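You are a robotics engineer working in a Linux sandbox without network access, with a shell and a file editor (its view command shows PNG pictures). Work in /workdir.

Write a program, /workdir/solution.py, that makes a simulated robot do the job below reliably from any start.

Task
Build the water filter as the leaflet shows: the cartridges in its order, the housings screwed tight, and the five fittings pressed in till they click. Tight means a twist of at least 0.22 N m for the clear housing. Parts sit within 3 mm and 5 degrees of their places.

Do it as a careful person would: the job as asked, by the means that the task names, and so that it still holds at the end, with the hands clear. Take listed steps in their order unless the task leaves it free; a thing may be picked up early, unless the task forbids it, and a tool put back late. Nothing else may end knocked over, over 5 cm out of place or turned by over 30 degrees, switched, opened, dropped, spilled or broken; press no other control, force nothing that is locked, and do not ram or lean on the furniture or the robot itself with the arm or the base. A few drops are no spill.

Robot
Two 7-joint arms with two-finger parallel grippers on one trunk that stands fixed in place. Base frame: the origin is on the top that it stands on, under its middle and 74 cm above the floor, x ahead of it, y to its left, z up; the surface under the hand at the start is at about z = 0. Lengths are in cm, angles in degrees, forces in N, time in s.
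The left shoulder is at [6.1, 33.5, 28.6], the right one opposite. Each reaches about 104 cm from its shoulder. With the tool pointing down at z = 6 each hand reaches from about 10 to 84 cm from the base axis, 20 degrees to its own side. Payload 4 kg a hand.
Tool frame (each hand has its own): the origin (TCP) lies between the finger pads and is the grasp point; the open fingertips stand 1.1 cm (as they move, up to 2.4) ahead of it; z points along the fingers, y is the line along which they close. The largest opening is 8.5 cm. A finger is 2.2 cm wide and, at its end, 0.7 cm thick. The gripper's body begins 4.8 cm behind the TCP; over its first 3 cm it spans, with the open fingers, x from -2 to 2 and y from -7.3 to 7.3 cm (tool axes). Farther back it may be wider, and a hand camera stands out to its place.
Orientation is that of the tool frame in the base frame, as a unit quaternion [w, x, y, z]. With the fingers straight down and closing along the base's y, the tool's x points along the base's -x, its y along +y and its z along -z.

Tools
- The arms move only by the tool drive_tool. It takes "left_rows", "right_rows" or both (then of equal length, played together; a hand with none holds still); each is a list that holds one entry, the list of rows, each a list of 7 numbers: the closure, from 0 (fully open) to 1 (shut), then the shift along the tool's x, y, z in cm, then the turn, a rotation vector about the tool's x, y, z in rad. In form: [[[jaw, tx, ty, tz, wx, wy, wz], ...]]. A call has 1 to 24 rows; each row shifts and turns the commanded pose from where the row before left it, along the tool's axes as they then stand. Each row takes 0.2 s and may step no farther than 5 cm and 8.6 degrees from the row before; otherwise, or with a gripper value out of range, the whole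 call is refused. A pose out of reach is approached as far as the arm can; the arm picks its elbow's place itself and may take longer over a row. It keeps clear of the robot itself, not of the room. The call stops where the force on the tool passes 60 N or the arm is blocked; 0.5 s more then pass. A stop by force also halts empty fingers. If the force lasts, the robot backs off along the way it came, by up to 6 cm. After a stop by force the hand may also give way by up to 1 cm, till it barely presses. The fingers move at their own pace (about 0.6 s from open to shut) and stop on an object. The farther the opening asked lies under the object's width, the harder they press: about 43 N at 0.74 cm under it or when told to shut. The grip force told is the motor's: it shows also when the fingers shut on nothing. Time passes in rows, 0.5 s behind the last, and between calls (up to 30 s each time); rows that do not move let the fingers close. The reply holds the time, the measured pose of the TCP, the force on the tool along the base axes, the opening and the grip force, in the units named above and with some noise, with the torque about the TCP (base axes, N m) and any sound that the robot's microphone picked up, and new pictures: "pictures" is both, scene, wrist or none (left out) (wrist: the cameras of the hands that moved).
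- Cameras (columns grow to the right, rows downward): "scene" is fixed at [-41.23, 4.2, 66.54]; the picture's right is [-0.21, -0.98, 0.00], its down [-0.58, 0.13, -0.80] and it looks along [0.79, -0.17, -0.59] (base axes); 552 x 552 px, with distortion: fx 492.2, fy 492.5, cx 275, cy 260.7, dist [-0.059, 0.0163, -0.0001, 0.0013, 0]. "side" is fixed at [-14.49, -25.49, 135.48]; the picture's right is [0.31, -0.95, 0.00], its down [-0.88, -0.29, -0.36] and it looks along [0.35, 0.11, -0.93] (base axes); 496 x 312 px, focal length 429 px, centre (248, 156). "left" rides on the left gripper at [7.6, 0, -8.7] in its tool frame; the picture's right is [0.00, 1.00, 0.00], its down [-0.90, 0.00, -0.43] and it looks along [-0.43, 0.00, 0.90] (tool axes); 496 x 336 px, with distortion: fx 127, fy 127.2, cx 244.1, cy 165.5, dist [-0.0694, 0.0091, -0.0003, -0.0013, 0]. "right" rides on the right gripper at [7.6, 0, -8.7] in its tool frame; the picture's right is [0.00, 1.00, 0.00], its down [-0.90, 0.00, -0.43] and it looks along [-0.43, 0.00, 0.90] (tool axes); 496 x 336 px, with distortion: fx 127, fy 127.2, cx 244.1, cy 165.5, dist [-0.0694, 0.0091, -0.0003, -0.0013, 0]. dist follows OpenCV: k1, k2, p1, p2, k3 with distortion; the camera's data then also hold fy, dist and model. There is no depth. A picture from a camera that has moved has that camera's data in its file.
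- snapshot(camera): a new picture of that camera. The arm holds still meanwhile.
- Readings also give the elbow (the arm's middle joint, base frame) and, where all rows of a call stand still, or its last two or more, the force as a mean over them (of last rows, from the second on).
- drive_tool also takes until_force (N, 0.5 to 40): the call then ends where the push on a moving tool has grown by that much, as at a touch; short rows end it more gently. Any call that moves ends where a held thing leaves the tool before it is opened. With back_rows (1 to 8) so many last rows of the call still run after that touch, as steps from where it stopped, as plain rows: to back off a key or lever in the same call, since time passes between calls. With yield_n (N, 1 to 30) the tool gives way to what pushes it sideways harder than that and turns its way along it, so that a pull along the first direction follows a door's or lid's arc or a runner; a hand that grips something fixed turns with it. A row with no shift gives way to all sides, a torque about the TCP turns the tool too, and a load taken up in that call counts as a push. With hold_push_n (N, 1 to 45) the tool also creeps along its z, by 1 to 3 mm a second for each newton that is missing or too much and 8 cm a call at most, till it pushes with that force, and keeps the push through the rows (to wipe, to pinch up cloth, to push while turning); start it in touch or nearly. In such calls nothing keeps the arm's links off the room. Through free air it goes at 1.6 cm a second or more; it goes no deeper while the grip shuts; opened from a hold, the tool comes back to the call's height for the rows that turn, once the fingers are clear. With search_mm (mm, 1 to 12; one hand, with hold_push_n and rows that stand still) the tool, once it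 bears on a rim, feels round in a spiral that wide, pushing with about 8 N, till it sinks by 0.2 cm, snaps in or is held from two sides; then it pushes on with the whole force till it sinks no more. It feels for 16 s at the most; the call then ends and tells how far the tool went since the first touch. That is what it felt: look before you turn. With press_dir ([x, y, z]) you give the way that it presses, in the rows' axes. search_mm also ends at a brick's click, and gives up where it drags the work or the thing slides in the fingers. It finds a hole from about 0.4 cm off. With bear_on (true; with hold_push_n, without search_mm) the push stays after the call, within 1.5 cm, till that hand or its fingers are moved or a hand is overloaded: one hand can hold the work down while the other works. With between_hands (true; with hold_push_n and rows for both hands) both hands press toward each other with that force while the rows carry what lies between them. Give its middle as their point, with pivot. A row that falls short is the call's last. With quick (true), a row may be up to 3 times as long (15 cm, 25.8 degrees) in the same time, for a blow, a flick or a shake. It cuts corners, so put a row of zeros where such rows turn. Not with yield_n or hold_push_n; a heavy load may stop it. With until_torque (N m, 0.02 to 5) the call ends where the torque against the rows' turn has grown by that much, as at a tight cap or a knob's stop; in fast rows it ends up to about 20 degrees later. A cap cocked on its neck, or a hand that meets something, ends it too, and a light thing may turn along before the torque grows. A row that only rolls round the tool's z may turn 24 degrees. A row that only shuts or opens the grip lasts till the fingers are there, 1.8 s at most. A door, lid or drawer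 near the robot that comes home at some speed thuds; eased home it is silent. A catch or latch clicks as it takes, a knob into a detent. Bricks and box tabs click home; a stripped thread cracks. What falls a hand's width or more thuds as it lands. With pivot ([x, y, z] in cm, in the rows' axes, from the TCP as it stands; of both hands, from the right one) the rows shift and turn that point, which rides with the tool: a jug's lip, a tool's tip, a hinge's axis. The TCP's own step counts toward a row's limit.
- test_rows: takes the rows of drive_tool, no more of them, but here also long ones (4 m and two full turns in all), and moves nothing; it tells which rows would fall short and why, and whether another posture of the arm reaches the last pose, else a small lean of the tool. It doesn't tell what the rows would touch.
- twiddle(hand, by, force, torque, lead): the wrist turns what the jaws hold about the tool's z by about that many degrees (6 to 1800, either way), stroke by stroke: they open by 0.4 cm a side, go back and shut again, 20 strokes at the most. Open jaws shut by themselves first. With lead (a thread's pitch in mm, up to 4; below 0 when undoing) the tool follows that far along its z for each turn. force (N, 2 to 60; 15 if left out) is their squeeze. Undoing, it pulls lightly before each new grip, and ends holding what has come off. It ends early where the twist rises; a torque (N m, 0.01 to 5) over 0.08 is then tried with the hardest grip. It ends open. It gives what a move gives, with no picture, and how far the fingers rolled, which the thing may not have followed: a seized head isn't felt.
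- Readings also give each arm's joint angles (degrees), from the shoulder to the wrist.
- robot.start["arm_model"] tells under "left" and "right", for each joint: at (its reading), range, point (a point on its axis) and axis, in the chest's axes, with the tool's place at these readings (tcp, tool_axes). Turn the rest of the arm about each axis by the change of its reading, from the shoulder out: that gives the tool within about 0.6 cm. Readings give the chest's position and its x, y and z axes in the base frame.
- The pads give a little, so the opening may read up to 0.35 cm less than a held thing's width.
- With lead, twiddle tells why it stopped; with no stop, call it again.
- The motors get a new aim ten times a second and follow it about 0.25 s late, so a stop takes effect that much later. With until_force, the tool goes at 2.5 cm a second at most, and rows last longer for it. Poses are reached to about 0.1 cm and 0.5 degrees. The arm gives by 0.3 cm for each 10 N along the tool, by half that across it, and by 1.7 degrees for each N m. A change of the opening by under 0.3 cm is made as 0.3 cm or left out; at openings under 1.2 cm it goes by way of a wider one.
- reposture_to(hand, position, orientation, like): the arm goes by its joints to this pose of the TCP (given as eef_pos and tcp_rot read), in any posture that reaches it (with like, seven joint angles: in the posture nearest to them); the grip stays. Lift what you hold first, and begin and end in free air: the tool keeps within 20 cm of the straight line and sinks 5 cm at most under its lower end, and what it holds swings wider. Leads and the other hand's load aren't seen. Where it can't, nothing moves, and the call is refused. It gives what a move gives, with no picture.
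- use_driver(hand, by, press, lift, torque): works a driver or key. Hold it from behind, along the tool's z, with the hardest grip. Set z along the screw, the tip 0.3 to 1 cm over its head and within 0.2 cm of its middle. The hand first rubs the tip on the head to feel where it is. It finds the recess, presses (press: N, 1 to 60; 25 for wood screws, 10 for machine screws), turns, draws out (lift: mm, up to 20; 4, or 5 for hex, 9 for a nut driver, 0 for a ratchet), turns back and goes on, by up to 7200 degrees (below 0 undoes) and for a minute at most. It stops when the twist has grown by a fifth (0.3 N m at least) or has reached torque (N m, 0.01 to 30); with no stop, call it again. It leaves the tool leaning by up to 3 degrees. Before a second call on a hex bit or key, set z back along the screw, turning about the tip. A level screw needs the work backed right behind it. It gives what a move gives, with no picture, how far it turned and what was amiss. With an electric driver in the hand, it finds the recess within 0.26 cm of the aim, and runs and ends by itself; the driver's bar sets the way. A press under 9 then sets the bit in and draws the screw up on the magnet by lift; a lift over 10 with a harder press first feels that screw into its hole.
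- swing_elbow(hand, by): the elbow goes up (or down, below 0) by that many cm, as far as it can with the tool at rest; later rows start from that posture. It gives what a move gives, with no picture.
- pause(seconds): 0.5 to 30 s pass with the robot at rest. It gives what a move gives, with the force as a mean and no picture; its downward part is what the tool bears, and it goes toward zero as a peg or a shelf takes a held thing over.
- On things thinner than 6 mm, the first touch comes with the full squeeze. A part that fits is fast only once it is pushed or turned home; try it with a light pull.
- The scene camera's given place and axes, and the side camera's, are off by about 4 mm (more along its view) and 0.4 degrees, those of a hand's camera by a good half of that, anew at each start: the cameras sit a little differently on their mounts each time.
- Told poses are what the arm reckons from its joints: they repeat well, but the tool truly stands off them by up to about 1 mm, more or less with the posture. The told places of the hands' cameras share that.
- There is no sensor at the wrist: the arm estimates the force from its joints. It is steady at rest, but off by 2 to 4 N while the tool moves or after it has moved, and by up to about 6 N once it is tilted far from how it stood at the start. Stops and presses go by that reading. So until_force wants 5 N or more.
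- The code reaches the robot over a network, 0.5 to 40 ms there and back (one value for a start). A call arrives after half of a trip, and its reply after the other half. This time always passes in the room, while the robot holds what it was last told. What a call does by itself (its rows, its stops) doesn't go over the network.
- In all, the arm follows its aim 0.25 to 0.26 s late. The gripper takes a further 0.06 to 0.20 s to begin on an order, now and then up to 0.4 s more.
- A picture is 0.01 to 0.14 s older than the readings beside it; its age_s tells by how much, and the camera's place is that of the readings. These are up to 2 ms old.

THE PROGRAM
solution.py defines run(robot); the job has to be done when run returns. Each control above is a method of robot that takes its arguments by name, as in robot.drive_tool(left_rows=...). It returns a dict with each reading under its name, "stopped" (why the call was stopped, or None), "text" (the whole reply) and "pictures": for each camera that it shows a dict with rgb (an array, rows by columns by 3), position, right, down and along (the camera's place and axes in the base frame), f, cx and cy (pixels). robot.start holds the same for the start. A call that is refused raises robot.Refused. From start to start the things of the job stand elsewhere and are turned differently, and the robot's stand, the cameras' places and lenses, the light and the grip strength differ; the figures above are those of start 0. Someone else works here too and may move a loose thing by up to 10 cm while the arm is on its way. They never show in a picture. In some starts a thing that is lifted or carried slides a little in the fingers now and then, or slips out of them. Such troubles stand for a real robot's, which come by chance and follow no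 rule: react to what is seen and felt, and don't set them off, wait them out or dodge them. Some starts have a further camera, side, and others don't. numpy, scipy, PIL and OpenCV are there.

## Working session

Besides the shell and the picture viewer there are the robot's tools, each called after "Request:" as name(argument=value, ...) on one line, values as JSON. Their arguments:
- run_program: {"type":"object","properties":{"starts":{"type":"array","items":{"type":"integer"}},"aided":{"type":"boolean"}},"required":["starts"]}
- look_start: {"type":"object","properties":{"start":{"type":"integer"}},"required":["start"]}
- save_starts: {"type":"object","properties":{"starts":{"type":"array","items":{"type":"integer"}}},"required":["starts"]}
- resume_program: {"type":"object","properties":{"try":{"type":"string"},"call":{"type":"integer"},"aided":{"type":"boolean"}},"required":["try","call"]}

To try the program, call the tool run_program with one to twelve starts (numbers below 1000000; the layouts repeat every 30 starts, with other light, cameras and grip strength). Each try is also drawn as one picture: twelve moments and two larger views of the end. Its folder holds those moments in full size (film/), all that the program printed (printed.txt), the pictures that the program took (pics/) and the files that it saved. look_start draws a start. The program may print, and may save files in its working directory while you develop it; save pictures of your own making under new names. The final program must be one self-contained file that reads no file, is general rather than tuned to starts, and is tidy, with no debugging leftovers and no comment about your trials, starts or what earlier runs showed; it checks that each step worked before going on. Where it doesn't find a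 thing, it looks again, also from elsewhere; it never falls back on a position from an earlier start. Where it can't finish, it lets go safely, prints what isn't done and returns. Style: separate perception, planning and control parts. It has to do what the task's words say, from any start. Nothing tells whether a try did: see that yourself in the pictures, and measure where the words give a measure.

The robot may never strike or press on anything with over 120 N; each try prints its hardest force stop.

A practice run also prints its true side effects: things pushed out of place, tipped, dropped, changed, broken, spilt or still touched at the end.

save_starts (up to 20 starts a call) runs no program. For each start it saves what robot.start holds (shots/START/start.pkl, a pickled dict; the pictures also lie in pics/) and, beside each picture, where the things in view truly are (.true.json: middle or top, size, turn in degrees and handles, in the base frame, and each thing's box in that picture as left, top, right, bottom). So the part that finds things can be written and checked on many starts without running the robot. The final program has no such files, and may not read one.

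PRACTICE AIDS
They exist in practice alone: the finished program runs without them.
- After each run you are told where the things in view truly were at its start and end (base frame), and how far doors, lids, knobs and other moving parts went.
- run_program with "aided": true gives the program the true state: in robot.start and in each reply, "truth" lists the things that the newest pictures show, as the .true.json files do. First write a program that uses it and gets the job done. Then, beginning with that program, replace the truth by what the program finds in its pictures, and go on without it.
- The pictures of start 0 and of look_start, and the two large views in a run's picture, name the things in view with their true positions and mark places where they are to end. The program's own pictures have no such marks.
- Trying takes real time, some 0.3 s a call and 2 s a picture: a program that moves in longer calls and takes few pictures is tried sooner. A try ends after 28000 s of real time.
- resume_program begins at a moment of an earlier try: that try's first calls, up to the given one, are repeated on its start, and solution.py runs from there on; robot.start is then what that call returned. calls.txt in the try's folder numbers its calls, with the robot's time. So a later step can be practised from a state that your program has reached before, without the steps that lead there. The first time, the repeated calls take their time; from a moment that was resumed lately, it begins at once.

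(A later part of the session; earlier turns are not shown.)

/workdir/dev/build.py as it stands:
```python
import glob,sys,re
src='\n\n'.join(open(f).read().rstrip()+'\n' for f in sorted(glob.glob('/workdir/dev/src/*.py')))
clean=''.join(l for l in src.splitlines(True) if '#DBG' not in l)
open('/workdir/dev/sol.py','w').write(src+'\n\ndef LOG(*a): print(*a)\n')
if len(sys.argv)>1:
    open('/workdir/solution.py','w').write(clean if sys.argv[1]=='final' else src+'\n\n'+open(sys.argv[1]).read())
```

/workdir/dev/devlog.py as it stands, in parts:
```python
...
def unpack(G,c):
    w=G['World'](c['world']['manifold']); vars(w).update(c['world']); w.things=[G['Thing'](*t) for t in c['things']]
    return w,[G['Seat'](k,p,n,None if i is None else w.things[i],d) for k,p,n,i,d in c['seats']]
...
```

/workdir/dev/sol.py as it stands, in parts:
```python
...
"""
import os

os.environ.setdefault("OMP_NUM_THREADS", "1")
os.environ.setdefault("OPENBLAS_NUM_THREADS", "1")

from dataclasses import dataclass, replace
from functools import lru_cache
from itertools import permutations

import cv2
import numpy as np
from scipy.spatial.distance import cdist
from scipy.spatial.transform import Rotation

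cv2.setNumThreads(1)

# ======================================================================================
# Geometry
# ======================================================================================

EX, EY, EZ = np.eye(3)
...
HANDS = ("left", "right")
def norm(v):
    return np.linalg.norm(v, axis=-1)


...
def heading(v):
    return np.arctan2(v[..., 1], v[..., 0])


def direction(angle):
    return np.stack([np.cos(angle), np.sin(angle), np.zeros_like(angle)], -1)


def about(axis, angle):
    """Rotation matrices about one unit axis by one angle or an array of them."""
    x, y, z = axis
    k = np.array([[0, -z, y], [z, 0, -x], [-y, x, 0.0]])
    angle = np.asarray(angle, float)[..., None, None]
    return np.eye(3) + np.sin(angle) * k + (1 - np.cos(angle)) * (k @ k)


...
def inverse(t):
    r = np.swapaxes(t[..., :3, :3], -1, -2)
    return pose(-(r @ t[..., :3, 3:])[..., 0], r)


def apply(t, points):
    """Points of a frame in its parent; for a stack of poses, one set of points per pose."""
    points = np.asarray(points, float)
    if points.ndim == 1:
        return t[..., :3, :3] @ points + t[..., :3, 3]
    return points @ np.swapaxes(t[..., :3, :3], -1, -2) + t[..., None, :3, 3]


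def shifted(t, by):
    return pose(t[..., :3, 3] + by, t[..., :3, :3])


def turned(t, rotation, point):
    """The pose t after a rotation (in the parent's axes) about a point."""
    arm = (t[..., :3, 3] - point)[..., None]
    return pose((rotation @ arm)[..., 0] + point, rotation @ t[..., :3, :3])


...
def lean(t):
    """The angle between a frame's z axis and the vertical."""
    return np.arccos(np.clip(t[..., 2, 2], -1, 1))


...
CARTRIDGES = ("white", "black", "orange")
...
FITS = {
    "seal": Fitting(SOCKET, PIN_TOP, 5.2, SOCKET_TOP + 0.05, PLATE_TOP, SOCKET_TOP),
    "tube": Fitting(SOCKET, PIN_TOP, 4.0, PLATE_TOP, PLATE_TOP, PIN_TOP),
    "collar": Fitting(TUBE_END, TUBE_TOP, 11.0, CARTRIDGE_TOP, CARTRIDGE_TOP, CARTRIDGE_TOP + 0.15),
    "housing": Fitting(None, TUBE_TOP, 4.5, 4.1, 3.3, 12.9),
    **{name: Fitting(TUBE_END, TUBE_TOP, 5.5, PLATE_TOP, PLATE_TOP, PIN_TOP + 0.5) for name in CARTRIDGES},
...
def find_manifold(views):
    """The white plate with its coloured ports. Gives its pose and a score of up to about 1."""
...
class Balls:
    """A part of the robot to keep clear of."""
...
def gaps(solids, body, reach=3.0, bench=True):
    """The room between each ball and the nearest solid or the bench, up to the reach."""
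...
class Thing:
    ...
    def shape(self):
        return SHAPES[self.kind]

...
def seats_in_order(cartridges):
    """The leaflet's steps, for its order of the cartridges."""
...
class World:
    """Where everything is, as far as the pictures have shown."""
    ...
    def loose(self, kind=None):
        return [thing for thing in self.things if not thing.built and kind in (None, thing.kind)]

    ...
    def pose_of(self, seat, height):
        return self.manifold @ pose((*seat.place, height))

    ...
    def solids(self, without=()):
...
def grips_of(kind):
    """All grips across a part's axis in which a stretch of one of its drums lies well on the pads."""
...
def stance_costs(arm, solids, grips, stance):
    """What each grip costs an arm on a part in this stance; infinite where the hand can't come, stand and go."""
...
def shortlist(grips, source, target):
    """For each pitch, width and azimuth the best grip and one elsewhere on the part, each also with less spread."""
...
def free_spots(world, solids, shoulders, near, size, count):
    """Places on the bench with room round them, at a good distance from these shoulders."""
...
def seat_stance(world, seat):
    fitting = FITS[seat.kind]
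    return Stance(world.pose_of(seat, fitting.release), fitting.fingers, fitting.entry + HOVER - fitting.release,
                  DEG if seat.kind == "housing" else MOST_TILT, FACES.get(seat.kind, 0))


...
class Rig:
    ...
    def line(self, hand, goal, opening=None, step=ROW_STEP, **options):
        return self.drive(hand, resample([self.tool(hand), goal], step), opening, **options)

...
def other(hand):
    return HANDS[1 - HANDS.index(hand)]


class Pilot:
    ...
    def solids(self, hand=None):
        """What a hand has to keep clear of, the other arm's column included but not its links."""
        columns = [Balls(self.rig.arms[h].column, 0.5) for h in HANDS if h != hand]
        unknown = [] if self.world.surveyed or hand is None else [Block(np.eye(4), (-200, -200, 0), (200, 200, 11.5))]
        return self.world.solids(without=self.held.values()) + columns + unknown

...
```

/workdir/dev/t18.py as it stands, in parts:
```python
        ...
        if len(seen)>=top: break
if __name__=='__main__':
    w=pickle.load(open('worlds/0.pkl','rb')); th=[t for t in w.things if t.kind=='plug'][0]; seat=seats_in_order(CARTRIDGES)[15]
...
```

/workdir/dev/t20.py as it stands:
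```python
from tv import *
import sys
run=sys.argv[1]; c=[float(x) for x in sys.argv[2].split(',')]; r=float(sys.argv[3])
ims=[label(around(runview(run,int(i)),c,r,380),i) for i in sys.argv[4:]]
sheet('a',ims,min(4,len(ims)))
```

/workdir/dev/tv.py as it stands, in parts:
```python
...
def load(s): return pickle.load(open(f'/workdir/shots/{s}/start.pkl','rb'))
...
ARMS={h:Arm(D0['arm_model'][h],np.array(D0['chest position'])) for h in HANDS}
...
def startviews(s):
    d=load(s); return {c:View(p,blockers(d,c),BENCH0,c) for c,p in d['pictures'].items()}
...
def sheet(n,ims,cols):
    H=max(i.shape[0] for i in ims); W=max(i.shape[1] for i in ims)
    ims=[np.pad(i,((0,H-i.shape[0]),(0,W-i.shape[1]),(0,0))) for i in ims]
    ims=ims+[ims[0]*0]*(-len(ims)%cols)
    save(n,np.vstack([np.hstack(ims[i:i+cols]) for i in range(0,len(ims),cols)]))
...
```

```bash
cd /workdir/dev; ./lg 024_start6 56 100 s | cut -c1-150; echo ...; ./lg 024_start6 188 260 s | cut -c1-150
```

```text
SEAT 15 the plug call 56 t 98 cpu 26
locate plug score 0.62 newest 0.56 lean 90 at [50.83 -4.51 0.92] moved [-0. 0.09 -0. ]
locate plug score 0.23 newest 0.00 lean 90 at [50.83 -4.51 0.92] moved [0. 0. -0.]
PRINT the plug: the part is no longer where it was
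locate plug score 0.43 newest 0.44 lean 90 at [48.81 5.39 0.92] moved [-0.02 -0.09 -0.38]
PRINT the plug: no grip is free
locate plug score 0.60 newest 0.44 lean 180 at [48.78 5.55 1.3 ] moved [-0.03 0.16 0.38]
PRINT the plug: no grip is free
locate plug score 0.80 newest 0.81 lean 90 at [48.93 5.12 0.92] moved [0.15 -0.43 -0.38]
PRINT the plug: no grip is free
PRINT GAVE UP the plug could not be put in
SEAT 16 the gauge call 77 t 138 cpu 40
locate gauge score 0.43 newest 0.33 lean 56 at [49.89 -17.62 1.43] moved [0.16 0.13 0. ]
locate gauge score 0.42 newest 0.63 lean 59 at [49.67 -17.66 1.14] moved [-0.21 -0.04 -0.29]
take gauge right cost 3.0 pitch 30 width 3.6 open 5.8 via None
grasp width 3.56 of 3.60 error [0.01 0.13 0.02] force [-0.1 1.2 0.8] grip 50.4
in hand 0.50 free 0.72 change [-0.05 -0. -0.05] pitch 0.4 width 3.56
in hand 0.41 free 0.51 change [-0.05 -0. -0.06] pitch 0.0 width 3.56
mouth support 0.77 off axis [-0.01 -0. ] singles [-0.02 -0.05]0.59 [-0. 0.]0.90 [0. 0.02]0.94
lined up [0.07 0.03 4.59] lean 0.1
entered False [0.1 -0.08 3.37] force [4.3 0.1 1.9]
down [0.09 -0.07 3.27] force [4.6 0.7 0.7] tips 4.37
...
locate tap score 0.49 newest 0.45 lean 94 at [71.65 -35.53 0.86] moved [-0.15 0.18 -0. ]
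locate tap score 0.50 newest 0.52 lean 94 at [71.63 -35.46 1.03] moved [-0.03 0.07 0.17]
take tap right cost 2.7 pitch 105 width 0.7 open 2.9 via [29.08 -51.64 1.39]
grasp width 0.88 of 0.70 error [0.04 0.02 -0.04] force [0.8 0. 1.1] grip 50.7
#197 r n15 t314 p[62.86,-44.56,20.75] F[0.8,0.3,0.9] w0.0 heard: thud | !r6 the held thing left the tool
PRINT the tap: the right arm was stopped on its way: !r6 the held thing left the tool
locate tap score 0.59 newest 0.53 lean 95 at [62.68 -51.44 0.86] moved [0.18 0.2 0. ]
locate tap score 0.50 newest 0.46 lean 96 at [62.68 -51.52 1.06] moved [-0. -0.07 0.19]
take tap right cost 2.8 pitch 105 width 0.7 open 2.9 via [-1.72 14.94 1.39]
grasp width 0.88 of 0.70 error [0.02 -0.06 -0.03] force [1. 0.5 1.6] grip 51.4
in hand 0.18 free 0.44 change [-0.03 -0. 0.24] pitch -4.4 width 0.88
#220 r n5 {uf7.0} t349 p[-6.21,16.25,3.18] F[-0.9,-0.7,-0.7] w0.88 !r5 touch; the commanded pose now lies on the row's line,as far along as the tool g
locate tap score 0.42 newest 0.37 lean 95 at [-7.46 18.69 0.86] moved [0.07 0.15 -0. ]
remedy clear_way right
remedy raise_elbow right
remedy clear_way right
remedy detour right
remedy clear_way right
remedy reposture right
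remedy detour right
remedy clear_way right
PRINT the tap: the right hand finds no way
locate tap score 0.55 newest 0.55 lean 94 at [-7.6 18.33 0.86] moved [-0.13 -0.36 0. ]
locate tap score 0.54 newest 0.30 lean 95 at [-7.56 18.31 1.01] moved [0.03 -0.02 0.15]
take tap left cost 14.8 pitch 60 width 0.7 open 2.9 via None
grasp width 0.88 of 0.70 error [-0.01 0.01 0.05] force [-1.5 0.4 1. ] grip 51.0
remedy clear_way left
remedy raise_elbow left
remedy clear_way left
remedy detour left
remedy clear_way left
remedy reposture left
remedy detour left
remedy clear_way left
PRINT the tap: the left hand finds no way
remedy clear_way left
remedy raise_elbow left
remedy clear_way left
remedy detour left
remedy clear_way left
remedy reposture left
remedy detour left
remedy clear_way left
remedy clear_way left
remedy raise_elbow left
remedy clear_way left
remedy detour left
remedy clear_way left
remedy reposture left
remedy detour left
remedy clear_way left
remedy clear_way left
remedy raise_elbow left
remedy clear_way left
remedy detour left
remedy clear_way left
remedy reposture left
remedy detour left
remedy clear_way left
remedy clear_way left
remedy raise_elbow left
remedy clear_way left
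remedy detour left
remedy clear_way left
remedy reposture left
remedy detour left
remedy clear_way left
remedy clear_way left
remedy raise_elbow left
remedy clear_way left
remedy detour left
remedy clear_way left
remedy reposture left
remedy detour left
remedy clear_way left
remedy clear_way left
remedy raise_elbow left
remedy clear_way left
remedy detour left
remedy clear_way left
remedy reposture left
remedy detour left
remedy clear_way left
remedy clear_way left
remedy raise_elbow left
remedy clear_way left
remedy detour left
remedy clear_way left
remedy reposture left
remedy detour left
remedy clear_way left
remedy clear_way left
remedy raise_elbow left
remedy clear_way left
remedy detour left
remedy clear_way left
remedy reposture left
remedy detour left
remedy clear_way left
in hand 0.41 free 0.43 change [-0.03 0. -0.08] pitch -1.5 width 0.88
PRINT GAVE UP the tap could not be put in
SEAT 19 the knob call 247 t 471 cpu 230
locate knob score 0.46 newest 0.41 lean 0 at [49.64 -35.06 1.5 ] moved [-0.04 0.2 -0. ]
locate knob score 0.47 newest 0.47 lean 0 at [49.63 -35.07 1.5 ] moved [-0.01 -0.02 -0. ]
take knob right cost 2.4 pitch 0 width 3.1 open 5.3 via None
grasp width 3.00 of 3.10 error [-0.05 0.07 -0.06] force [0.3 0. 0.3] grip 50.8
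in hand 0.32 free 0.33 change [-0.02 0.04 0.03] pitch -0.9 width 3.0
```

```bash
cd /workdir/dev; ./lg 024_start6 212 247 qp | grep -v remedy | cut -c1-140; cat dry.py whyno.py
```

```text
#212 r n4 t335 p[61.6,-49.25,7.65] F[0.5,-0.5,0.1] w0.88 q[-15,44,0,87,6,40,-5]
#213 l n8 t338 p[48.43,9.41,21.11] F[0.0,-0.2,-0.7] w0.0 q[38,28,13,89,-5,63,94]
#214 l n1 t338 p[49.4,13.32,22.06] F[1.0,0.5,-1.1] w0.0 q[32,27,13,88,-7,66,97]
path cost 8.0 rows 9 miss 0.13 qerr 0.3 swivel -6 cpu 72
#215 r n14 t342 p[34.88,-5.15,17.62] F[1.5,1.3,0.6] w0.88 q[21,26,-32,104,16,56,19]
#216 r n13 t345 p[-6.64,16.14,7.69] F[0.0,0.7,-1.8] w0.88 q[71,49,-46,97,36,44,35]
path cost 8.2 rows 27 miss 0.31 qerr 0.5 swivel -35 cpu 72
#217 view 55 right
in hand 0.18 free 0.44 change [-0.03 -0. 0.24] pitch -4.4 width 0.88
#218 r n1 t346 p[-6.27,16.25,6.21] F[0.3,0.7,-0.9] w0.88 q[67,51,-48,99,36,39,37]
#219 r n5 {uf7.0} t348 p[-6.2,16.26,3.77] F[0.9,0.2,-0.4] w0.88 q[68,54,-46,100,40,36,35]
#220 r n5 {uf7.0} t349 p[-6.21,16.25,3.18] F[-0.9,-0.7,-0.7] w0.88 q[68,54,-46,100,40,36,35] !r5 touch; the commanded pose now lies on the r
#221 r n1 t350 p[-6.21,16.25,3.18] F[-0.9,-0.7,-0.3] w2.31 q[68,54,-46,100,40,36,35]
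#222 r n3 t352 p[-5.13,15.96,7.45] F[-0.4,0.0,-0.7] w2.31 q[64,50,-50,100,36,41,38]
#223 r n6 t354 p[0.06,17.48,6.63] F[-0.2,0.3,0.7] w2.92 q[78,47,-31,91,29,50,0]
path cost 2.6 rows 6 miss 0.06 qerr 0.5 swivel -23 cpu 72
#224 view 56 right
locate tap score 0.42 newest 0.37 lean 95 at [-7.46 18.69 0.86] moved [0.07 0.15 -0. ]
#225 swing r n0 {'by': 1.8115054743606436} t356 p[0.05,17.5,6.63] F[0.6,1.1,0.2] w2.92 q[87,44,-16,91,15,47,11]
#226 r n14 t369 p[36.71,-19.3,17.02] F[1.0,0.5,-0.2] w2.92 q[10,16,-17,118,6,47,85]
path cost 5.2 rows 14 miss 0.19 qerr 0.7 swivel -5 cpu 82
#227 r n4 t388 p[40.05,-33.52,17.01] F[0.6,1.2,-0.3] w2.92 q[-7,15,-7,118,3,47,88]
path cost 0.8 rows 4 miss 0.06 qerr 0.6 swivel -2 cpu 100
PRINT the tap: the right hand finds no way
#228 l n16 t394 p[-7.39,21.66,30.05] F[-0.9,-0.1,0.4] w4.36 q[102,-4,-18,115,-11,87,-83]
#229 l n5 t395 p[-8.43,23.67,9.05] F[0.5,1.5,1.0] w4.36 q[110,24,-18,139,-11,37,-88]
path cost 15.8 rows 21 miss 0.11 qerr 2.8 swivel 9 cpu 102
#230 view 57 left
locate tap score 0.55 newest 0.55 lean 94 at [-7.6 18.33 0.86] moved [-0.13 -0.36 0. ]
#231 l n7 t398 p[-10.09,17.02,6.45] F[1.5,1.1,0.5] w4.36 q[170,38,11,126,19,46,-160]
path cost 20.1 rows 7 miss 0.17 qerr 1.7 swivel -5 cpu 103
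#232 l n1 t399 p[-10.05,17.0,6.45] F[0.4,0.7,0.6] w2.89 q[170,38,11,126,19,46,-160]
#233 view 58 left
locate tap score 0.54 newest 0.30 lean 95 at [-7.56 18.31 1.01] moved [0.03 -0.02 0.15]
take tap left cost 14.8 pitch 60 width 0.7 open 2.9 via None
#234 l n1 t400 p[-9.93,16.82,6.18] F[-0.7,0.2,-0.2] w2.89 q[165,39,9,124,18,49,-154]
#235 l n6 {uf8.0} t402 p[-8.34,16.36,3.82] F[0.1,0.2,-0.5] w2.89 q[164,42,10,126,19,44,-155]
#236 l n5 {uf8.0} t404 p[-7.64,16.28,2.79] F[-1.5,0.4,1.2] w2.89 q[165,44,11,128,20,40,-156]
#237 l n1 t405 p[-7.64,16.28,2.8] F[-1.5,0.4,1.0] w0.88 q[165,44,11,128,20,40,-156]
grasp width 0.88 of 0.70 error [-0.01 0.01 0.05] force [-1.5 0.4 1. ] grip 51.0
#238 l n4 t406 p[-7.62,16.31,7.33] F[1.2,1.0,-1.8] w0.88 q[165,36,10,127,19,48,-154]
PRINT the tap: the left hand finds no way
#239 l n1 t431 p[-7.64,16.34,11.89] F[-0.2,1.7,-2.4] w0.88 q[165,29,10,126,19,56,-152]
#240 l n4 t463 p[-19.9,4.23,7.24] F[1.9,1.3,-1.0] w0.88 q[158,46,11,98,20,62,-145]
path cost 4.1 rows 4 miss 0.07 qerr 0.3 swivel -6 cpu 230
#241 view 59 left
in hand 0.41 free 0.43 change [-0.03 0. -0.08] pitch -1.5 width 0.88
#242 l n1 t464 p[-20.02,4.19,5.83] F[1.3,0.2,-0.7] w0.88 q[158,47,11,98,19,60,-145]
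#243 l n5 {uf7.0} t466 p[-20.02,4.14,3.38] F[0.7,1.3,0.5] w0.88 q[158,50,11,98,19,58,-146]
#244 l n4 {uf7.0} t467 p[-19.99,4.14,2.87] F[0.4,0.6,1.7] w0.88 q[158,51,11,98,19,57,-146]
#245 l n1 t468 p[-19.98,4.13,2.75] F[0.8,0.0,0.2] w2.31 q[158,51,11,98,19,57,-146]
#246 l n3 t470 p[-22.41,4.86,6.36] F[0.7,0.1,-1.3] w2.31 q[159,48,10,94,18,64,-146]
PRINT GAVE UP the tap could not be put in
#247 pause r n0 {'seconds': 0.5} t471 p[40.03,-33.46,17.01] F[0.4,0.9,-0.5] w2.92 q[-6,15,-7,118,3,47,88]
SEAT 19 the knob call 247 t 471 cpu 230
"""dry run of the control flow on the kinematic stand-in, perception stubbed"""
from fake import *
import devlog,sys
G=vars(sol)
if sys.argv[1].isdigit() and len(sys.argv[1])<3:
    r=Fake(int(sys.argv[1])); rig=Rig(r); world=pickle.load(open(f'worlds/{sys.argv[1]}.pkl','rb')); world.surveyed=True; seats=[s for s in seats_in_order(CARTRIDGES)]
    for k in KIT:
        for _ in range(world.missing(k)): seats.remove([s for s in seats if s.kind==k][-1])
else:
    f=sorted(glob.glob(f'/workdir/runs/{sys.argv[1]}/ckpt/00*'))[0]; c=pickle.load(open(f,'rb'))
    r=Fake(0); r.start.update(c['state']); r.q={h:np.radians(c['state'][h+'_joint angles']) for h in HANDS}
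    rig=Rig(r); world,seats=devlog.unpack(G,c)
ARMS.update(rig.arms); r.twiddle=lambda **k:{**r.reply(),'stopped':'twist'}
pilot=Pilot(rig,world); scout=Scout(rig,pilot,world); b=Builder(rig,pilot,scout,world)
sol.LOG=lambda *a:None
class V:
    def __init__(s,e): s.eye=e
N=[0,0]
def view(h): N[1]+=1; return V(apply(rig.tool(h),CAMERA_AT))
pilot.view=view; scout.locate=lambda t,v:None; scout.track_manifold=lambda v:0; scout.dbg_pose=lambda *a:0
scout.mouth=lambda seat,v:world.pose_of(seat,0.)[:3,3]; b.check_grip=lambda *a:None; b.holding=lambda h:True
def insp(seat,views=None): pilot.look(world.pose_of(seat,FITS[seat.kind].home)[:3,3]+seat.thing.shape.middle,17); seat.thing.at=pose(world.pose_of(seat,FITS[seat.kind].home)[:3,3],about(EZ,heading(seat.thing.at[:3,0])))
b.inspect=insp; sol.facing=lambda k,at,v:at
pr=b.press
def press(seat): pr(seat); rig.clicks+=1; return True
b.press=press; b.tighten=lambda h,w:(rig.grip(h,w+1.5),True)[1]
sc=b.screw
def screw(seat):
    try: sc(seat)
    except Trouble as e:
        if 'not down' not in str(e): raise
b.screw=screw
call=rig.call
def cc(*a,**k): N[0]+=1; return call(*a,**k)
rig.call=cc
for name in ('raise_elbow','clear_way','detour','reposture'):
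    def w(self,*a,_f=getattr(Pilot,name),_n=name):
        x=_f(self,*a)
        if x: print(_n[:3].upper(),end=' ')
        return x
    setattr(Pilot,name,w)
b.ROUNDS=5; go=Pilot.go
def go2(self,hand,goals,costs,tails=None,opening=None):
    try: return go(self,hand,goals,costs,tails,opening)
    except NoWay:
        if len(sys.argv)>2:
            print('\nNOWAY',hand,sys._getframe(1).f_code.co_name,'other',np.degrees(rig.joints(other(hand))).round(),rig.tool(other(hand))[:3,3].round())
            __import__('whyno').why(hand,goals,costs,tails,self.surroundings(hand),self.moving_body(hand,opening),rig.joints(hand),rig.tool(hand),rig.arms[hand])
        raise
Pilot.go=go2
for s in seats:
    t=time.process_time()
    try: b.install(s)
    except Trouble as e: print('FAILED',e); break
    if time.process_time()-t>6: print(s.kind[:3]+f'{time.process_time()-t:.0f}',end=' ')
print('calls',N,'t',round(r.t))
from tv import *
from collections import Counter
def why(hand,goals,costs,tails,solids,body,q,start,arm):
    print(' from q',np.degrees(q).round(),start[:3,3],'to',goals[0,:3,3],'q',np.degrees(arm.solve(goals[0],np.zeros(()))).round())
    C=Counter(); pr=sol.path_risk
    def name(s): return type(s).__name__+str(((s.low+s.high)/2).round().astype(int).tolist())
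    def f(arm,solids,own,body,poses,joints):
        swept=moved(resample(poses,1.3,5*DEG),body); room=gaps(own,swept).min(1); ends=min(room[0],room[-1])
        if room.min()<min(TRAVEL_MARGIN,ends-.1): C['hand '+name(min(own,key=lambda s:gaps([s],swept,bench=False).min()))]+=1
        else: C['link '+name(min(solids,key=lambda s:link_gap(arm,[s],joints).min()))+' %d'%link_gap(arm,[],joints).min()]+=1
        return np.inf
    sol.path_risk=f; find_path(arm,solids,q,start,body,goals,costs,tails); sol.path_risk=pr; print(' ',C.most_common(5))
```

```bash
cd /workdir/dev; python3 build.py; cat > t24.py <<'E'
from tv import *
import sys
for s in range(30):
    try: w=pickle.load(open(f'worlds/{s}.pkl','rb')); M=w.manifold
    except Exception:
        vs=startviews(s); M=find_manifold(list(vs.values()))[0]; w=World(M)
    w.surveyed=True; out=[]
    for seat in seats_in_order(CARTRIDGES)[12:15]:
        st=seat_stance(w,seat); g=shortlist(grips_of('housing'),st,st)
        for h in HANDS:
            sol_=[x for x in w.solids(without=w.things)]+[Balls(ARMS[other(h)].column,0.5)]
            c=stance_costs(ARMS[h],sol_,g,st).min()
            out.append(f'{h[0]}{c:.0f}' if np.isfinite(c) else '--')
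        out.append(f'({st.at[0,3]:.0f},{st.at[1,3]:.0f}) ')
    print(s,' '.join(out),f'yaw {np.degrees(heading(M[:3,0])):.0f}')
E
python3 t24.py; sed -n 1,153p src/c_robot.py
```

```text
0 l1 r1 (27,-8)  l1 r1 (33,-14)  l2 r1 (39,-20)  yaw -45
1 l1 r1 (26,-8)  l1 r1 (33,-14)  l2 r1 (39,-20)  yaw -45
2 l2 r1 (23,26)  l1 r1 (23,17)  l1 r1 (23,8)  yaw -90
3 l1 r1 (28,11)  l1 r1 (28,2)  l1 r1 (28,-7)  yaw -90
4 l1 r1 (28,21)  l1 r1 (28,12)  l1 r1 (28,3)  yaw -90
5 l1 r1 (28,1)  l1 r1 (28,-8)  l1 r1 (28,-17)  yaw -90
6 l1 r1 (27,-8)  l1 r1 (33,-14)  l2 r1 (39,-20)  yaw -45
7 l1 -- (28,31)  l1 r1 (28,22)  l1 r1 (28,13)  yaw -90
8 l1 r1 (28,-9)  l1 r1 (28,-18)  l2 r1 (28,-27)  yaw -90
9 l1 -- (28,31)  l1 r1 (28,22)  l1 r1 (28,13)  yaw -90
10 l1 r1 (28,11)  l1 r1 (28,2)  l1 r1 (28,-7)  yaw -90
11 l1 r1 (28,21)  l1 r1 (28,12)  l1 r1 (28,3)  yaw -90
12 l1 r1 (28,21)  l1 r1 (28,12)  l1 r1 (28,3)  yaw -90
13 l1 r1 (27,-8)  l1 r1 (33,-14)  l2 r1 (39,-20)  yaw -45
14 l1 r1 (28,21)  l1 r1 (28,12)  l1 r1 (28,3)  yaw -90
15 l1 r1 (23,21)  l1 r1 (23,12)  l1 r1 (23,3)  yaw -90
16 l1 -- (28,31)  l1 r1 (28,22)  l1 r1 (28,13)  yaw -90
17 l1 r1 (28,-9)  l1 r1 (28,-18)  l2 r1 (28,-26)  yaw -90
18 l1 -- (29,31)  l1 r1 (29,22)  l1 r1 (29,13)  yaw -90
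19 l1 r1 (28,12)  l1 r1 (28,3)  l1 r1 (28,-6)  yaw -90
20 l1 r1 (28,21)  l1 r1 (28,12)  l1 r1 (28,3)  yaw -90
21 l1 r1 (28,11)  l1 r1 (28,2)  l1 r1 (28,-7)  yaw -90
22 l1 r1 (29,11)  l1 r1 (29,2)  l1 r1 (29,-7)  yaw -90
23 l1 r1 (27,11)  l1 r1 (27,2)  l1 r1 (27,-7)  yaw -90
24 l1 r1 (23,6)  l1 r1 (23,-3)  l1 r1 (23,-12)  yaw -90
25 l1 r1 (28,19)  l1 r1 (28,10)  l1 r1 (28,1)  yaw -90
26 l1 r1 (28,21)  l1 r1 (28,12)  l1 r1 (28,3)  yaw -90
27 l1 r1 (12,6)  l1 r1 (19,-0)  l1 r1 (25,-6)  yaw -45
28 l1 r1 (28,10)  l1 r1 (28,2)  l1 r1 (28,-7)  yaw -90
29 l1 r1 (28,11)  l1 r1 (28,2)  l1 r1 (28,-7)  yaw -90
# The hand, in the tool's frame. Bodies are sets of balls: rows of x, y, z, radius.
FULL_OPENING, PAD_LENGTH, PAD_HALF_WIDTH = 8.5, 3.75, 1.1
CAMERA_AT = np.array([7.6, 0.0, -8.7])


def tip_reach(opening):
    """How far the fingertips stand ahead of the TCP."""
    return np.sqrt(5.7 ** 2 - (3.7 - (FULL_OPENING - opening) / 2) ** 2) - 3.24


def balls(xs, ys, zs, radius):
    points = np.stack(grid(xs, ys, zs), -1)
    return np.c_[points, np.full(len(points), radius)]


def strut(a, b, count, xs, radius):
    return np.concatenate([balls(xs, [y], [z], radius) for y, z in np.linspace(a, b, count)])


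def finger_balls(opening):
    face, tip = opening / 2, tip_reach(opening)
    knee, heel = (face + 0.77, tip - 4.45), (face + 2.57, tip - 5.1)
    crank = (1 - opening / FULL_OPENING) * 0.8 - 0.12
    knuckle = (3.06 + 3.17 * np.cos(crank), -8.35 + 3.17 * np.sin(crank))
    one = np.concatenate([
        balls([-0.75, 0, 0.75], [face + 0.36], tip - np.array([0.36, 1.1, 1.85]), 0.36),
        balls([-1.1, 1.1], [face, face + 0.7], [tip], 0.0),
        balls([-0.65, 0.65], [face + 0.68], tip - np.array([2.5, 3.4]), 0.68),
        strut(knee, heel, 3, [-1.25, 0, 1.25], 0.72),
        strut(heel, knuckle, 5, [-1.25, 0, 1.25], 0.72)[3:],
        strut((1.32, -7.75), knee, 6, [-1.25, 1.25], 0.7)[4:-2]])
    return np.concatenate([one, one * [1, -1, 1, 1]])


PALM = np.concatenate([
    balls([0], [-1, 1], [-6.7], 1.95), balls([0], [-2.6, 0, 2.6], [-8.3], 2.1),
    balls([-1.9, 1.9], [-1.2, 1.2], [-10.7], 1.9), balls([0], [0], [-12.2, -14.5], 4.0),
    balls([-4.4], [-1.3, 1.3], [-9.5, -11.0], 1.5), balls([6.6], [-3.0, 0, 3.0], [-15.6], 2.4)])
CAMERA_BODY = np.array([[8.4, 0, -10.1, 2.1], [5.5, 0, -11.8, 1.2]])


def hand_balls(opening):
    return np.concatenate([finger_balls(opening), PALM, CAMERA_BODY])


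def moved(t, body):
    points = apply(t, body[:, :3])
    return np.concatenate([points, np.broadcast_to(body[:, 3:], points.shape[:-1] + (1,))], -1)


MAST_FOOT = np.concatenate([
    np.c_[2.9 * direction(np.arange(10) * np.pi / 5) + 2.2 * EZ, np.full(10, 2.6)], balls([0], [0], [6], 3.0),
    balls(np.linspace(-9.8, 6.5, 11), [-1.5, 1.5], [9.8], 1.4)])
MAST_POLE = np.concatenate([np.c_[np.linspace((0.5, 0, 12), (-18, 0, 78), 24), np.full(24, 2.4)],
                            balls([-13], [-4.5, 4.5], [82], 6.0)])


class Arm:
    """Kinematics of one arm. All methods take stacks of joint vectors or poses."""

    LINKS = ((1, 0.0, 6.0), (2, 0.2, 5.2), (2, 0.38, 4.9), (2, 0.56, 4.9), (2, 0.76, 5.0), (3, 0.0, 6.6),
             (4, 0.28, 4.9), (4, 0.5, 4.4), (4, 0.73, 4.3), (5, 0.0, 5.6), (6, 0.2, 4.2), (6, 0.34, 4.0),
             (6, 0.46, 4.0))

    def __init__(self, model, chest):
        self.limits = np.radians(model["range"])
        self.points, self.axes = np.array(model["point"]) + chest, unit(np.array(model["axis"]))
        self.tool = pose(np.array(model["tcp"]) + chest,
                         Rotation.from_matrix(np.array(model["tool_axes"]).T).as_matrix())
        for i in range(6, -1, -1):
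            back = about(self.axes[i], -np.radians(model["at"][i]))
            self.points[i:] = (self.points[i:] - self.points[i]) @ back.T + self.points[i]
            self.axes[i:] = self.axes[i:] @ back.T
            self.tool = turned(self.tool, back, self.points[i])
        self.shoulder = self.points[1]
        self.upper, self.fore, self.hand = np.diff(np.r_[self.points[1::2, 2], self.tool[2, 3]])
        self.column = balls(self.points[:1, 0], self.points[:1, 1], np.arange(1, 30, 3.5), 5.2)
        self.radii = np.array([link[2] for link in self.LINKS])
        self.dead_ends = []

    def _chain(self, q):
        rotation, shift = np.eye(3), np.zeros(3)
        points, axes = [], []
        for i in range(7):
            points.append(np.broadcast_to(rotation @ self.points[i] + shift, q.shape[:-1] + (3,)))
            rotation = rotation @ about(self.axes[i], q[..., i])
            shift = points[-1] - rotation @ self.points[i]
            axes.append(rotation @ self.axes[i])
        return np.stack(points, -2), np.stack(axes, -2), pose(shift, rotation) @ self.tool

    def forward(self, q):
        return self._chain(q)[2]

    def link_balls(self, q):
        points, _, tool = self._chain(q)
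        stops = [points[..., 1, :], points[..., 3, :], points[..., 5, :], tool[..., :3, 3]]
        centres = np.stack([stops[(j - 1) // 2] * (1 - f) + stops[(j + 1) // 2] * f for j, f, _ in self.LINKS], -2)
        return np.concatenate([centres, np.broadcast_to(self.radii[:, None], centres.shape[:-1] + (1,))], -1)

    def body(self, q, opening):
        return np.concatenate([self.link_balls(q), moved(self.forward(q), hand_balls(opening))], -2)

    def follow(self, q, target, rounds=2):
        """The joints that reach the target with the least motion, as the robot picks them, and the miss."""
        for _ in range(rounds):
            points, axes, tool = self._chain(q)
            e = target[..., :3, :3] @ np.swapaxes(tool[..., :3, :3], -1, -2)
            error = np.concatenate([(target - tool)[..., :3, 3] / 30,
                                    (e[..., [2, 0, 1], [1, 2, 0]] - e[..., [1, 2, 0], [2, 0, 1]]) / 2], -1)
            jt = np.concatenate([np.cross(axes, tool[..., None, :3, 3] - points) / 30, axes], -1)
            gram = np.swapaxes(jt, -1, -2) @ jt + 1e-3 * np.eye(6)
            q = q + (jt @ np.linalg.solve(gram, error[..., None]))[..., 0]
        return q, norm(error) * 30

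    def wrist(self, tool):
        return tool[..., :3, 3] - self.hand * tool[..., :3, 2]

    def _elbow_axes(self, wrist):
        line = unit(wrist - self.shoulder)
        up = unit(EZ - line * line[..., 2:])
        return line, up, np.cross(up, line)

    def swivel(self, q):
        """How far the elbow is swung from its highest place about the line from shoulder to wrist."""
        points = self._chain(q)[0]
        _, up, side = self._elbow_axes(points[..., 5, :])
        elbow = points[..., 3, :] - self.shoulder
        return np.arctan2(dot(elbow, side), dot(elbow, up))

    def solve(self, tool, swivel, back_shoulder=False, back_wrist=False):
        """Joints for a tool pose and a swivel, good to a degree or two."""
        def angles(m, flip):
            a = np.stack([np.arctan2(m[..., 1, 2], m[..., 0, 2]), np.arccos(np.clip(m[..., 2, 2], -1, 1)),
                          np.arctan2(m[..., 2, 1], -m[..., 2, 0])], -1)
            return a * [1, -1, 1] + [np.pi, 0, np.pi] if flip else a

        wrist = self.wrist(tool)
        line, up, side = self._elbow_axes(wrist)
        bend = np.arccos(np.clip((norm(wrist - self.shoulder) ** 2 - self.upper ** 2 - self.fore ** 2)
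                                 / (2 * self.upper * self.fore), -1, 1))
        out = np.cos(swivel)[..., None] * up + np.sin(swivel)[..., None] * side
        rise = np.arctan2(self.fore * np.sin(bend), self.upper + self.fore * np.cos(bend))[..., None]
        z, y = np.cos(rise) * line + np.sin(rise) * out, np.cross(out, line)
        upper = np.stack([np.cross(y, z), y, z], -1)
        rest = np.swapaxes(upper @ about(EY, bend), -1, -2) @ tool[..., :3, :3] @ self.tool[:3, :3].T
        q = np.concatenate([angles(upper, back_shoulder), np.broadcast_to(bend, z.shape[:-1])[..., None],
                            angles(rest, back_wrist)], -1)
        return wrap(q * np.sign(self.axes.sum(1)))

    def spare(self, q):
        """The least angle left to a joint's limit; the stretched elbow counts as a limit too."""
        room = np.minimum(q - self.limits[:, 0], self.limits[:, 1] - q)
        return np.minimum(room.min(-1), q[..., 3] - 14 * DEG)
```

```bash
cd /workdir/dev; python3 - <<'E'
s=open('dry.py').read()
s=s.replace("for s in seats:\n    t=time","""import os
FROM=int(os.environ.get('FROM',0)); TO=int(os.environ.get('TO',99)); rng=np.random.default_rng(int(os.environ.get('SEED',0)))
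tk=b.take
def take(thing,seat,move):
    c=thing.centre; m=tk(thing,seat,move)
    if m.stopover or len(sys.argv)>2: print(f"[{thing.kind[:3]} {c[:2].round().astype(int).tolist()} {m.hand[0]}{m.costs[0]:.0f}"+(f">{m.stopover.at[:2,3].round().astype(int).tolist()}{'U' if lean(m.stopover.at)<.1 else ''}]" if m.stopover else ']'),end=' ')
    return m
b.take=take
if 'SEED' in os.environ:
    for t in world.things:
        if t.kind in('seal','tube'): continue
        for _ in range(20):
            at=turned(shifted(t.at,rng.uniform(0,10)*direction(rng.uniform(0,7))),about(EZ,rng.uniform(-.5,.5)),t.centre)
            h=apply(at,t.shape.hull)
            if gaps(world.solids(without=[t])+[Balls(a.column) for a in rig.arms.values()],np.c_[h,np.zeros(len(h))],bench=False).min()>1.5: t.at=at; break
for k,s in enumerate(seats):
    if k<FROM:
        s.thing=world.loose(s.kind)[0]; s.thing.built=True; s.thing.at=world.pose_of(s,FITS[s.kind].home); continue
    if k>=TO: break
    t=time""")
s=s.replace("print('calls'","print('L'+sys.argv[1],'calls'")
open('dry.py','w').write(s)
E
for l in 3 11; do FROM=12 TO=15 timeout 500 python3 dry.py $l v > /tmp/d$l.txt 2>&1 & done; wait; cut -c1-600 /tmp/d3.txt /tmp/d11.txt
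```

```text
[hou [36, -38] r1>[41, -40]] [hou [42, -46] r1>[41, -40]] [hou [42, -46] r1>[41, -40]] [hou [42, -46] r1>[41, -40]] [hou [42, -46] r1>[41, -40]] FAILED the housing of socket 1 could not be put in
L3 calls [70, 15] t 87
[hou [23, -20] l2] [hou [11, -21] l2>[13, -10]] [hou [11, -16] l1>[13, -10]] [hou [11, -16] l1>[13, -10]] [hou [11, -16] l1>[13, -10]] [hou [11, -16] l1>[13, -10]] FAILED the housing of socket 2 could not be put in
L11 calls [88, 21] t 122
```

```bash
cd /workdir/dev; cat > t25.py <<'E'
from tv import *
import sys
def plot(w,extra=(),name='a'):
    im=np.full((760,760,3),255,np.uint8); P=lambda p:(int(380-p[1]*4),int(480-p[0]*4))
    xs,ys=np.meshgrid((480-np.arange(760))/4,(380-np.arange(760))/4,indexing='ij'); pts=np.stack([xs,ys,np.full_like(xs,1.0),0*xs],-1)
    for z,col in((22,(220,220,255)),(8,(200,200,200)),(1,(110,110,110))):
        pts[...,2]=z; g=gaps(w.solids()+[Balls(a.column) for a in ARMS.values()],pts[::2,::2],1,False); im[cv2.resize((g<0).astype(np.uint8),(760,760))>0]=col
    cv2.polylines(im,[np.array([P(p) for p in apply(w.room,np.array([[-59,-36,0],[59,-36,0],[59,45,0],[-59,45,0.]]))])],True,(0,120,0))
    for t in w.things: cv2.putText(im,t.kind[:3],P(t.centre),0,0.4,(200,0,0)); cv2.line(im,P(t.centre),P(apply(t.at,EZ*t.shape.hull[:,2].max())),(255,0,255),2)
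    for p in extra: cv2.circle(im,P(p),4,(0,0,255),-1)
    return im
if __name__=='__main__':
    ims=[]
    for l in sys.argv[1:]:
        w=pickle.load(open(f'worlds/{l}.pkl','rb')); w.surveyed=True
        for s in seats_in_order(CARTRIDGES)[:12]:
            t=w.loose(s.kind)[0]; t.built=True; t.at=w.pose_of(s,FITS[s.kind].home)
        th=w.loose('housing')[0]; so=w.solids(without=[th])+[Balls(a.column) for a in ARMS.values()]
        ims.append(plot(w,[p for a in ARMS.values() for p in free_spots(w,so,[a.shoulder],th.centre,5.6,4)]))
    sheet('a',ims,2)
E
python3 t25.py 3 11 7 10
```

```text
Traceback (most recent call last):
  File "/workdir/dev/t25.py", line 17, in <module>
    t=w.loose(s.kind)[0]; t.built=True; t.at=w.pose_of(s,FITS[s.kind].home)
      ~~~~~~~~~~~~~~~^^^
IndexError: list index out of range
```

View /workdir/v/a.png

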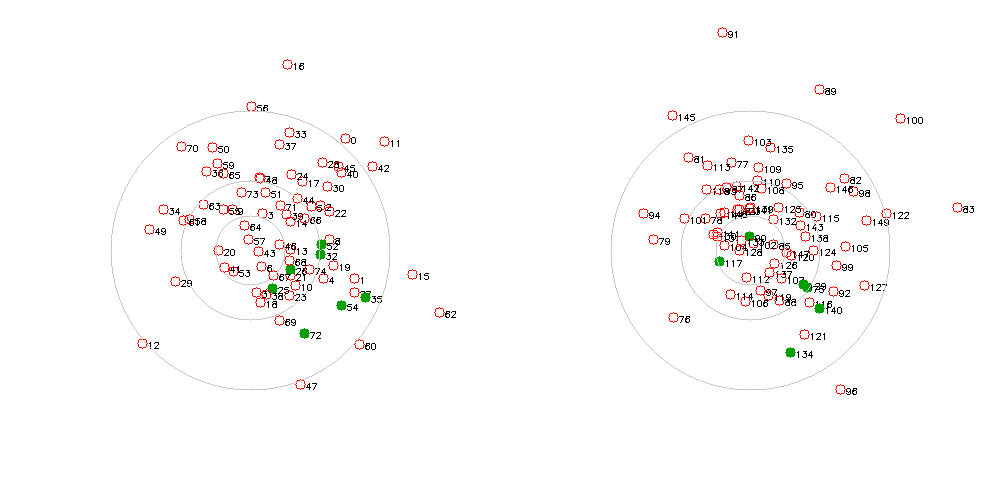

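```bash
cd /workdir/dev; sed -i 's/            t=w.loose(s.kind)\[0\]; t.built/            if not w.loose(s.kind): print(l,"lacks",s.kind); continue\n            t=w.loose(s.kind)[0]; t.built/' t25.py; python3 t25.py 3 11 7 10
```

```text
10 lacks collar
```

View /workdir/v/a.png

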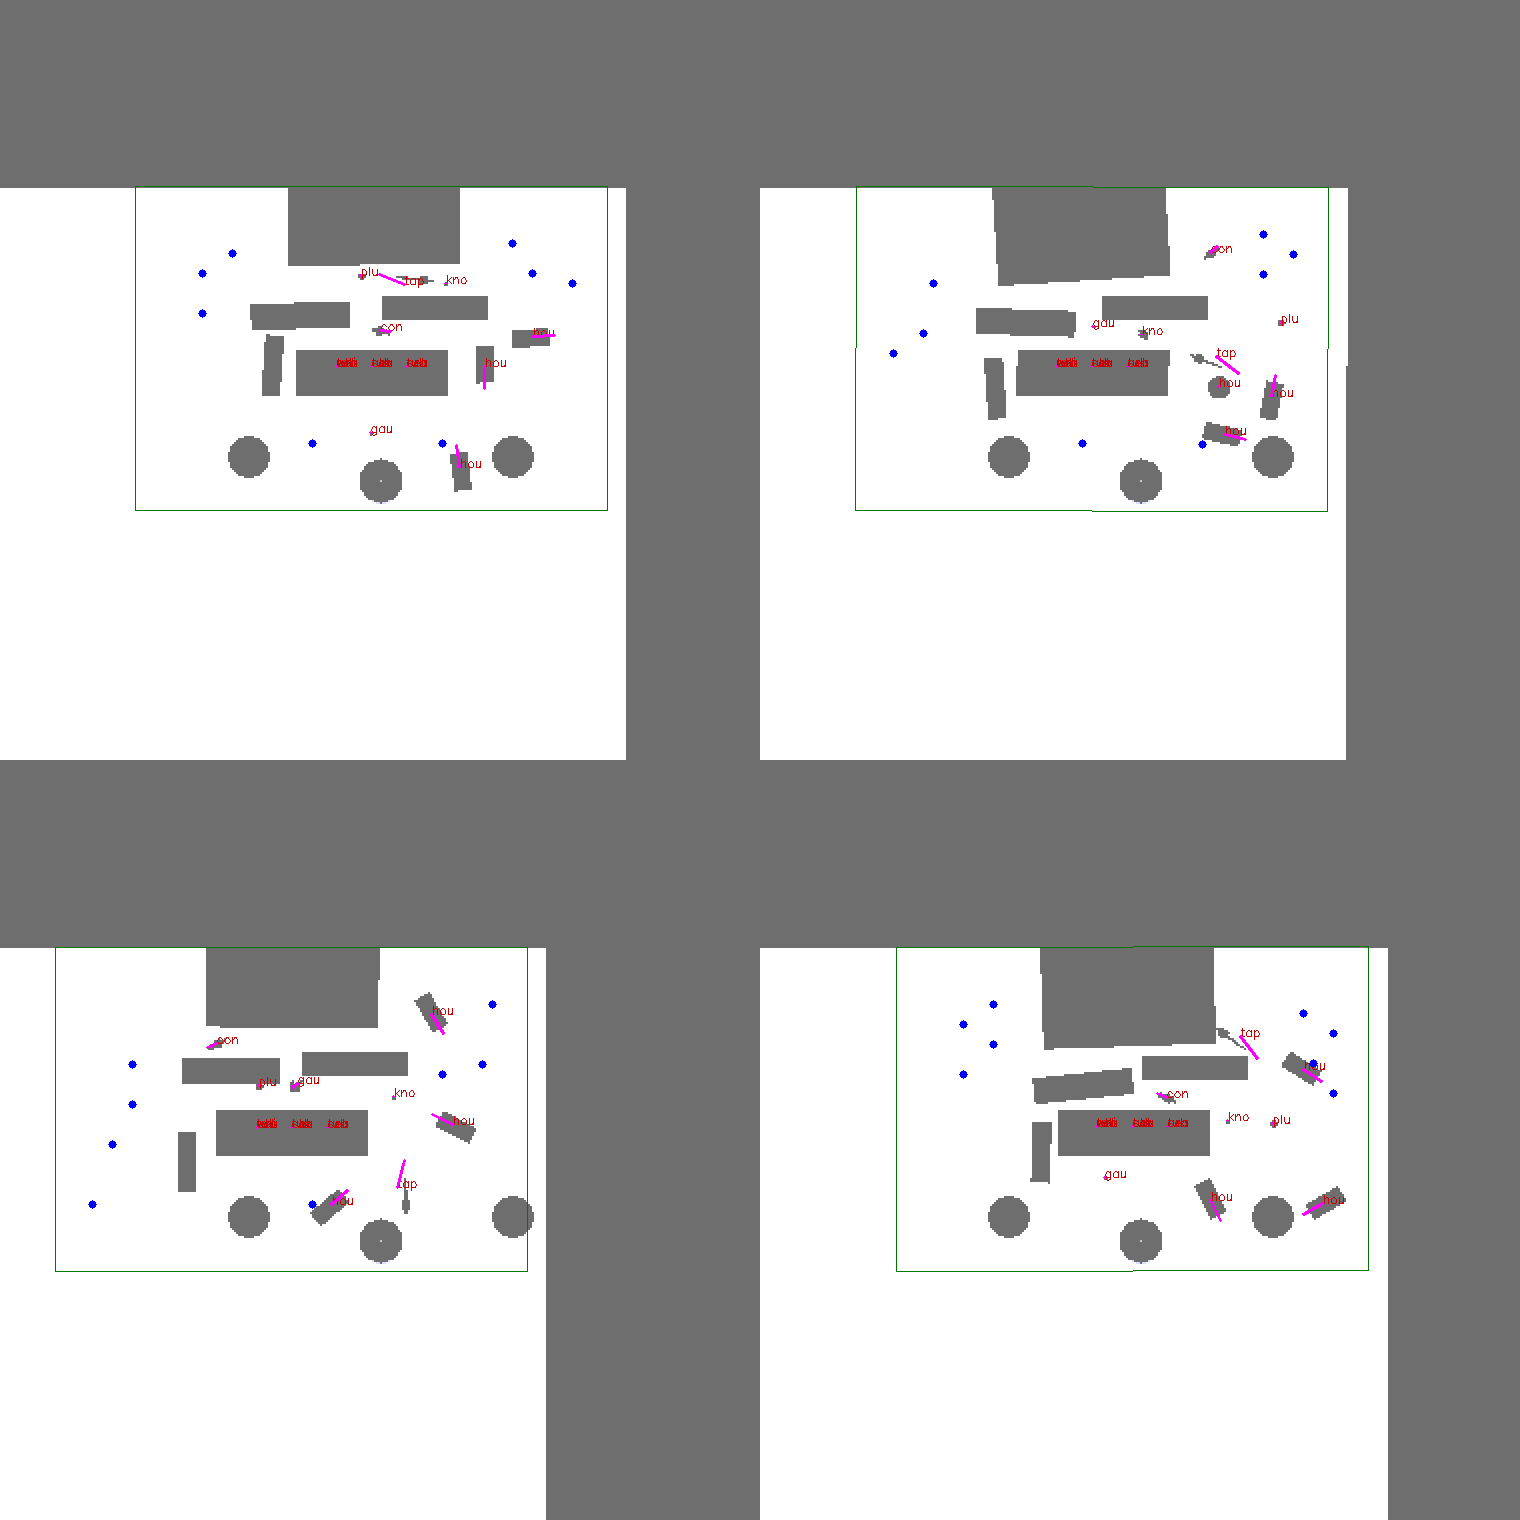

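```bash
cd /workdir/dev; cat t18.py | head -30; cat > t26.py <<'E'
from tv import *
import devlog,t18,sys
c=pickle.load(open(glob.glob('/workdir/runs/024_start6/ckpt/16*')[0],'rb')); w6,_=devlog.unpack(vars(sol),c)
w7=pickle.load(open('worlds/7.pkl','rb')); w7.surveyed=True
for w in(w6,w7):
    t=w.loose('plug')[0]; print(t.centre,t.at[:3,2],[(k,apply(inverse(a),t.centre),(inverse(a)@t.at)[:3,2]) for k,a in w.racks.items() if norm(a[:3,3]-t.centre)<16],[(x.kind,x.centre) for x in w.things if x is not t and norm(x.centre-t.centre)<8])
E
python3 t26.py; python3 t20.py 024_start6 48.9,5.2,1 7 21 22 23 24
```

```text
from tv import *
def why(w,th,st,hand,top=6,other=None):
    grips=grips_of(th.kind); arm=ARMS[hand]; solids=w.solids(without=[th])+[Balls(a.column,.5) for a in ARMS.values()]
    r=rough_costs(grips,st)
    if other is not None: r=r+rough_costs(grips,other).min(1)[:,None]
    seen=set()
    for i in np.argsort(r,None)[:np.isfinite(r).sum()]:
        g,a=np.unravel_index(i,r.shape); T=st.at@grips.tools[g,a]; key=(round(T[2,2],1),round(T[0,2],0),round(T[1,2],0),round(T[2,0],1),grips.widths[g])
        if key in seen: continue
        seen.add(key); stops=np.array([T,shifted(T,st.rise*EZ),way_out(T,grips.widths[g])]); b=moved(stops,hand_balls(grips.openings[g])); n=len(finger_balls(0))
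        print(' ',key[1:],'tilt %.0f cost %.1f'%(np.degrees(np.arccos(min(1,-T[2,2]))),r[g,a]),'near',gaps(solids,b[:,:n],1,False).min(1),'far',gaps(solids,b[:,n:],2).min(1),'reach',reach_cost(arm,w.solids(without=[th]),stops),'span',norm(arm.wrist(stops)-arm.shoulder).round(0))
        if len(seen)>=top: break
if __name__=='__main__':
    w=pickle.load(open('worlds/0.pkl','rb')); th=[t for t in w.things if t.kind=='plug'][0]; seat=seats_in_order(CARTRIDGES)[15]
    th.at=plan_move(ARMS,w,th,seat).stopover.at; print(th.centre); src=stance_of(w,th); print(src.floor)
    why(w,th,seat_stance(w,seat),'right',4,src); why(w,th,src,'right',3,seat_stance(w,seat))
    w=pickle.load(open('worlds/10.pkl','rb')); th=[t for t in w.things if t.kind=='housing'][2]; why(w,th,stance_of(w,th),'right',18)
[48.93  5.12  0.92] [-0.21  0.98  0.  ] [] [('connector', array([44.51,  6.04,  1.08]))]
[38.52 30.35  1.3 ] [-0.  0. -1.] [('seal', array([-7.18,  4.18,  1.3 ]), array([ 0.,  0., -1.]))] [('seal', array([42.95, 28.53,  1.85]))]
```

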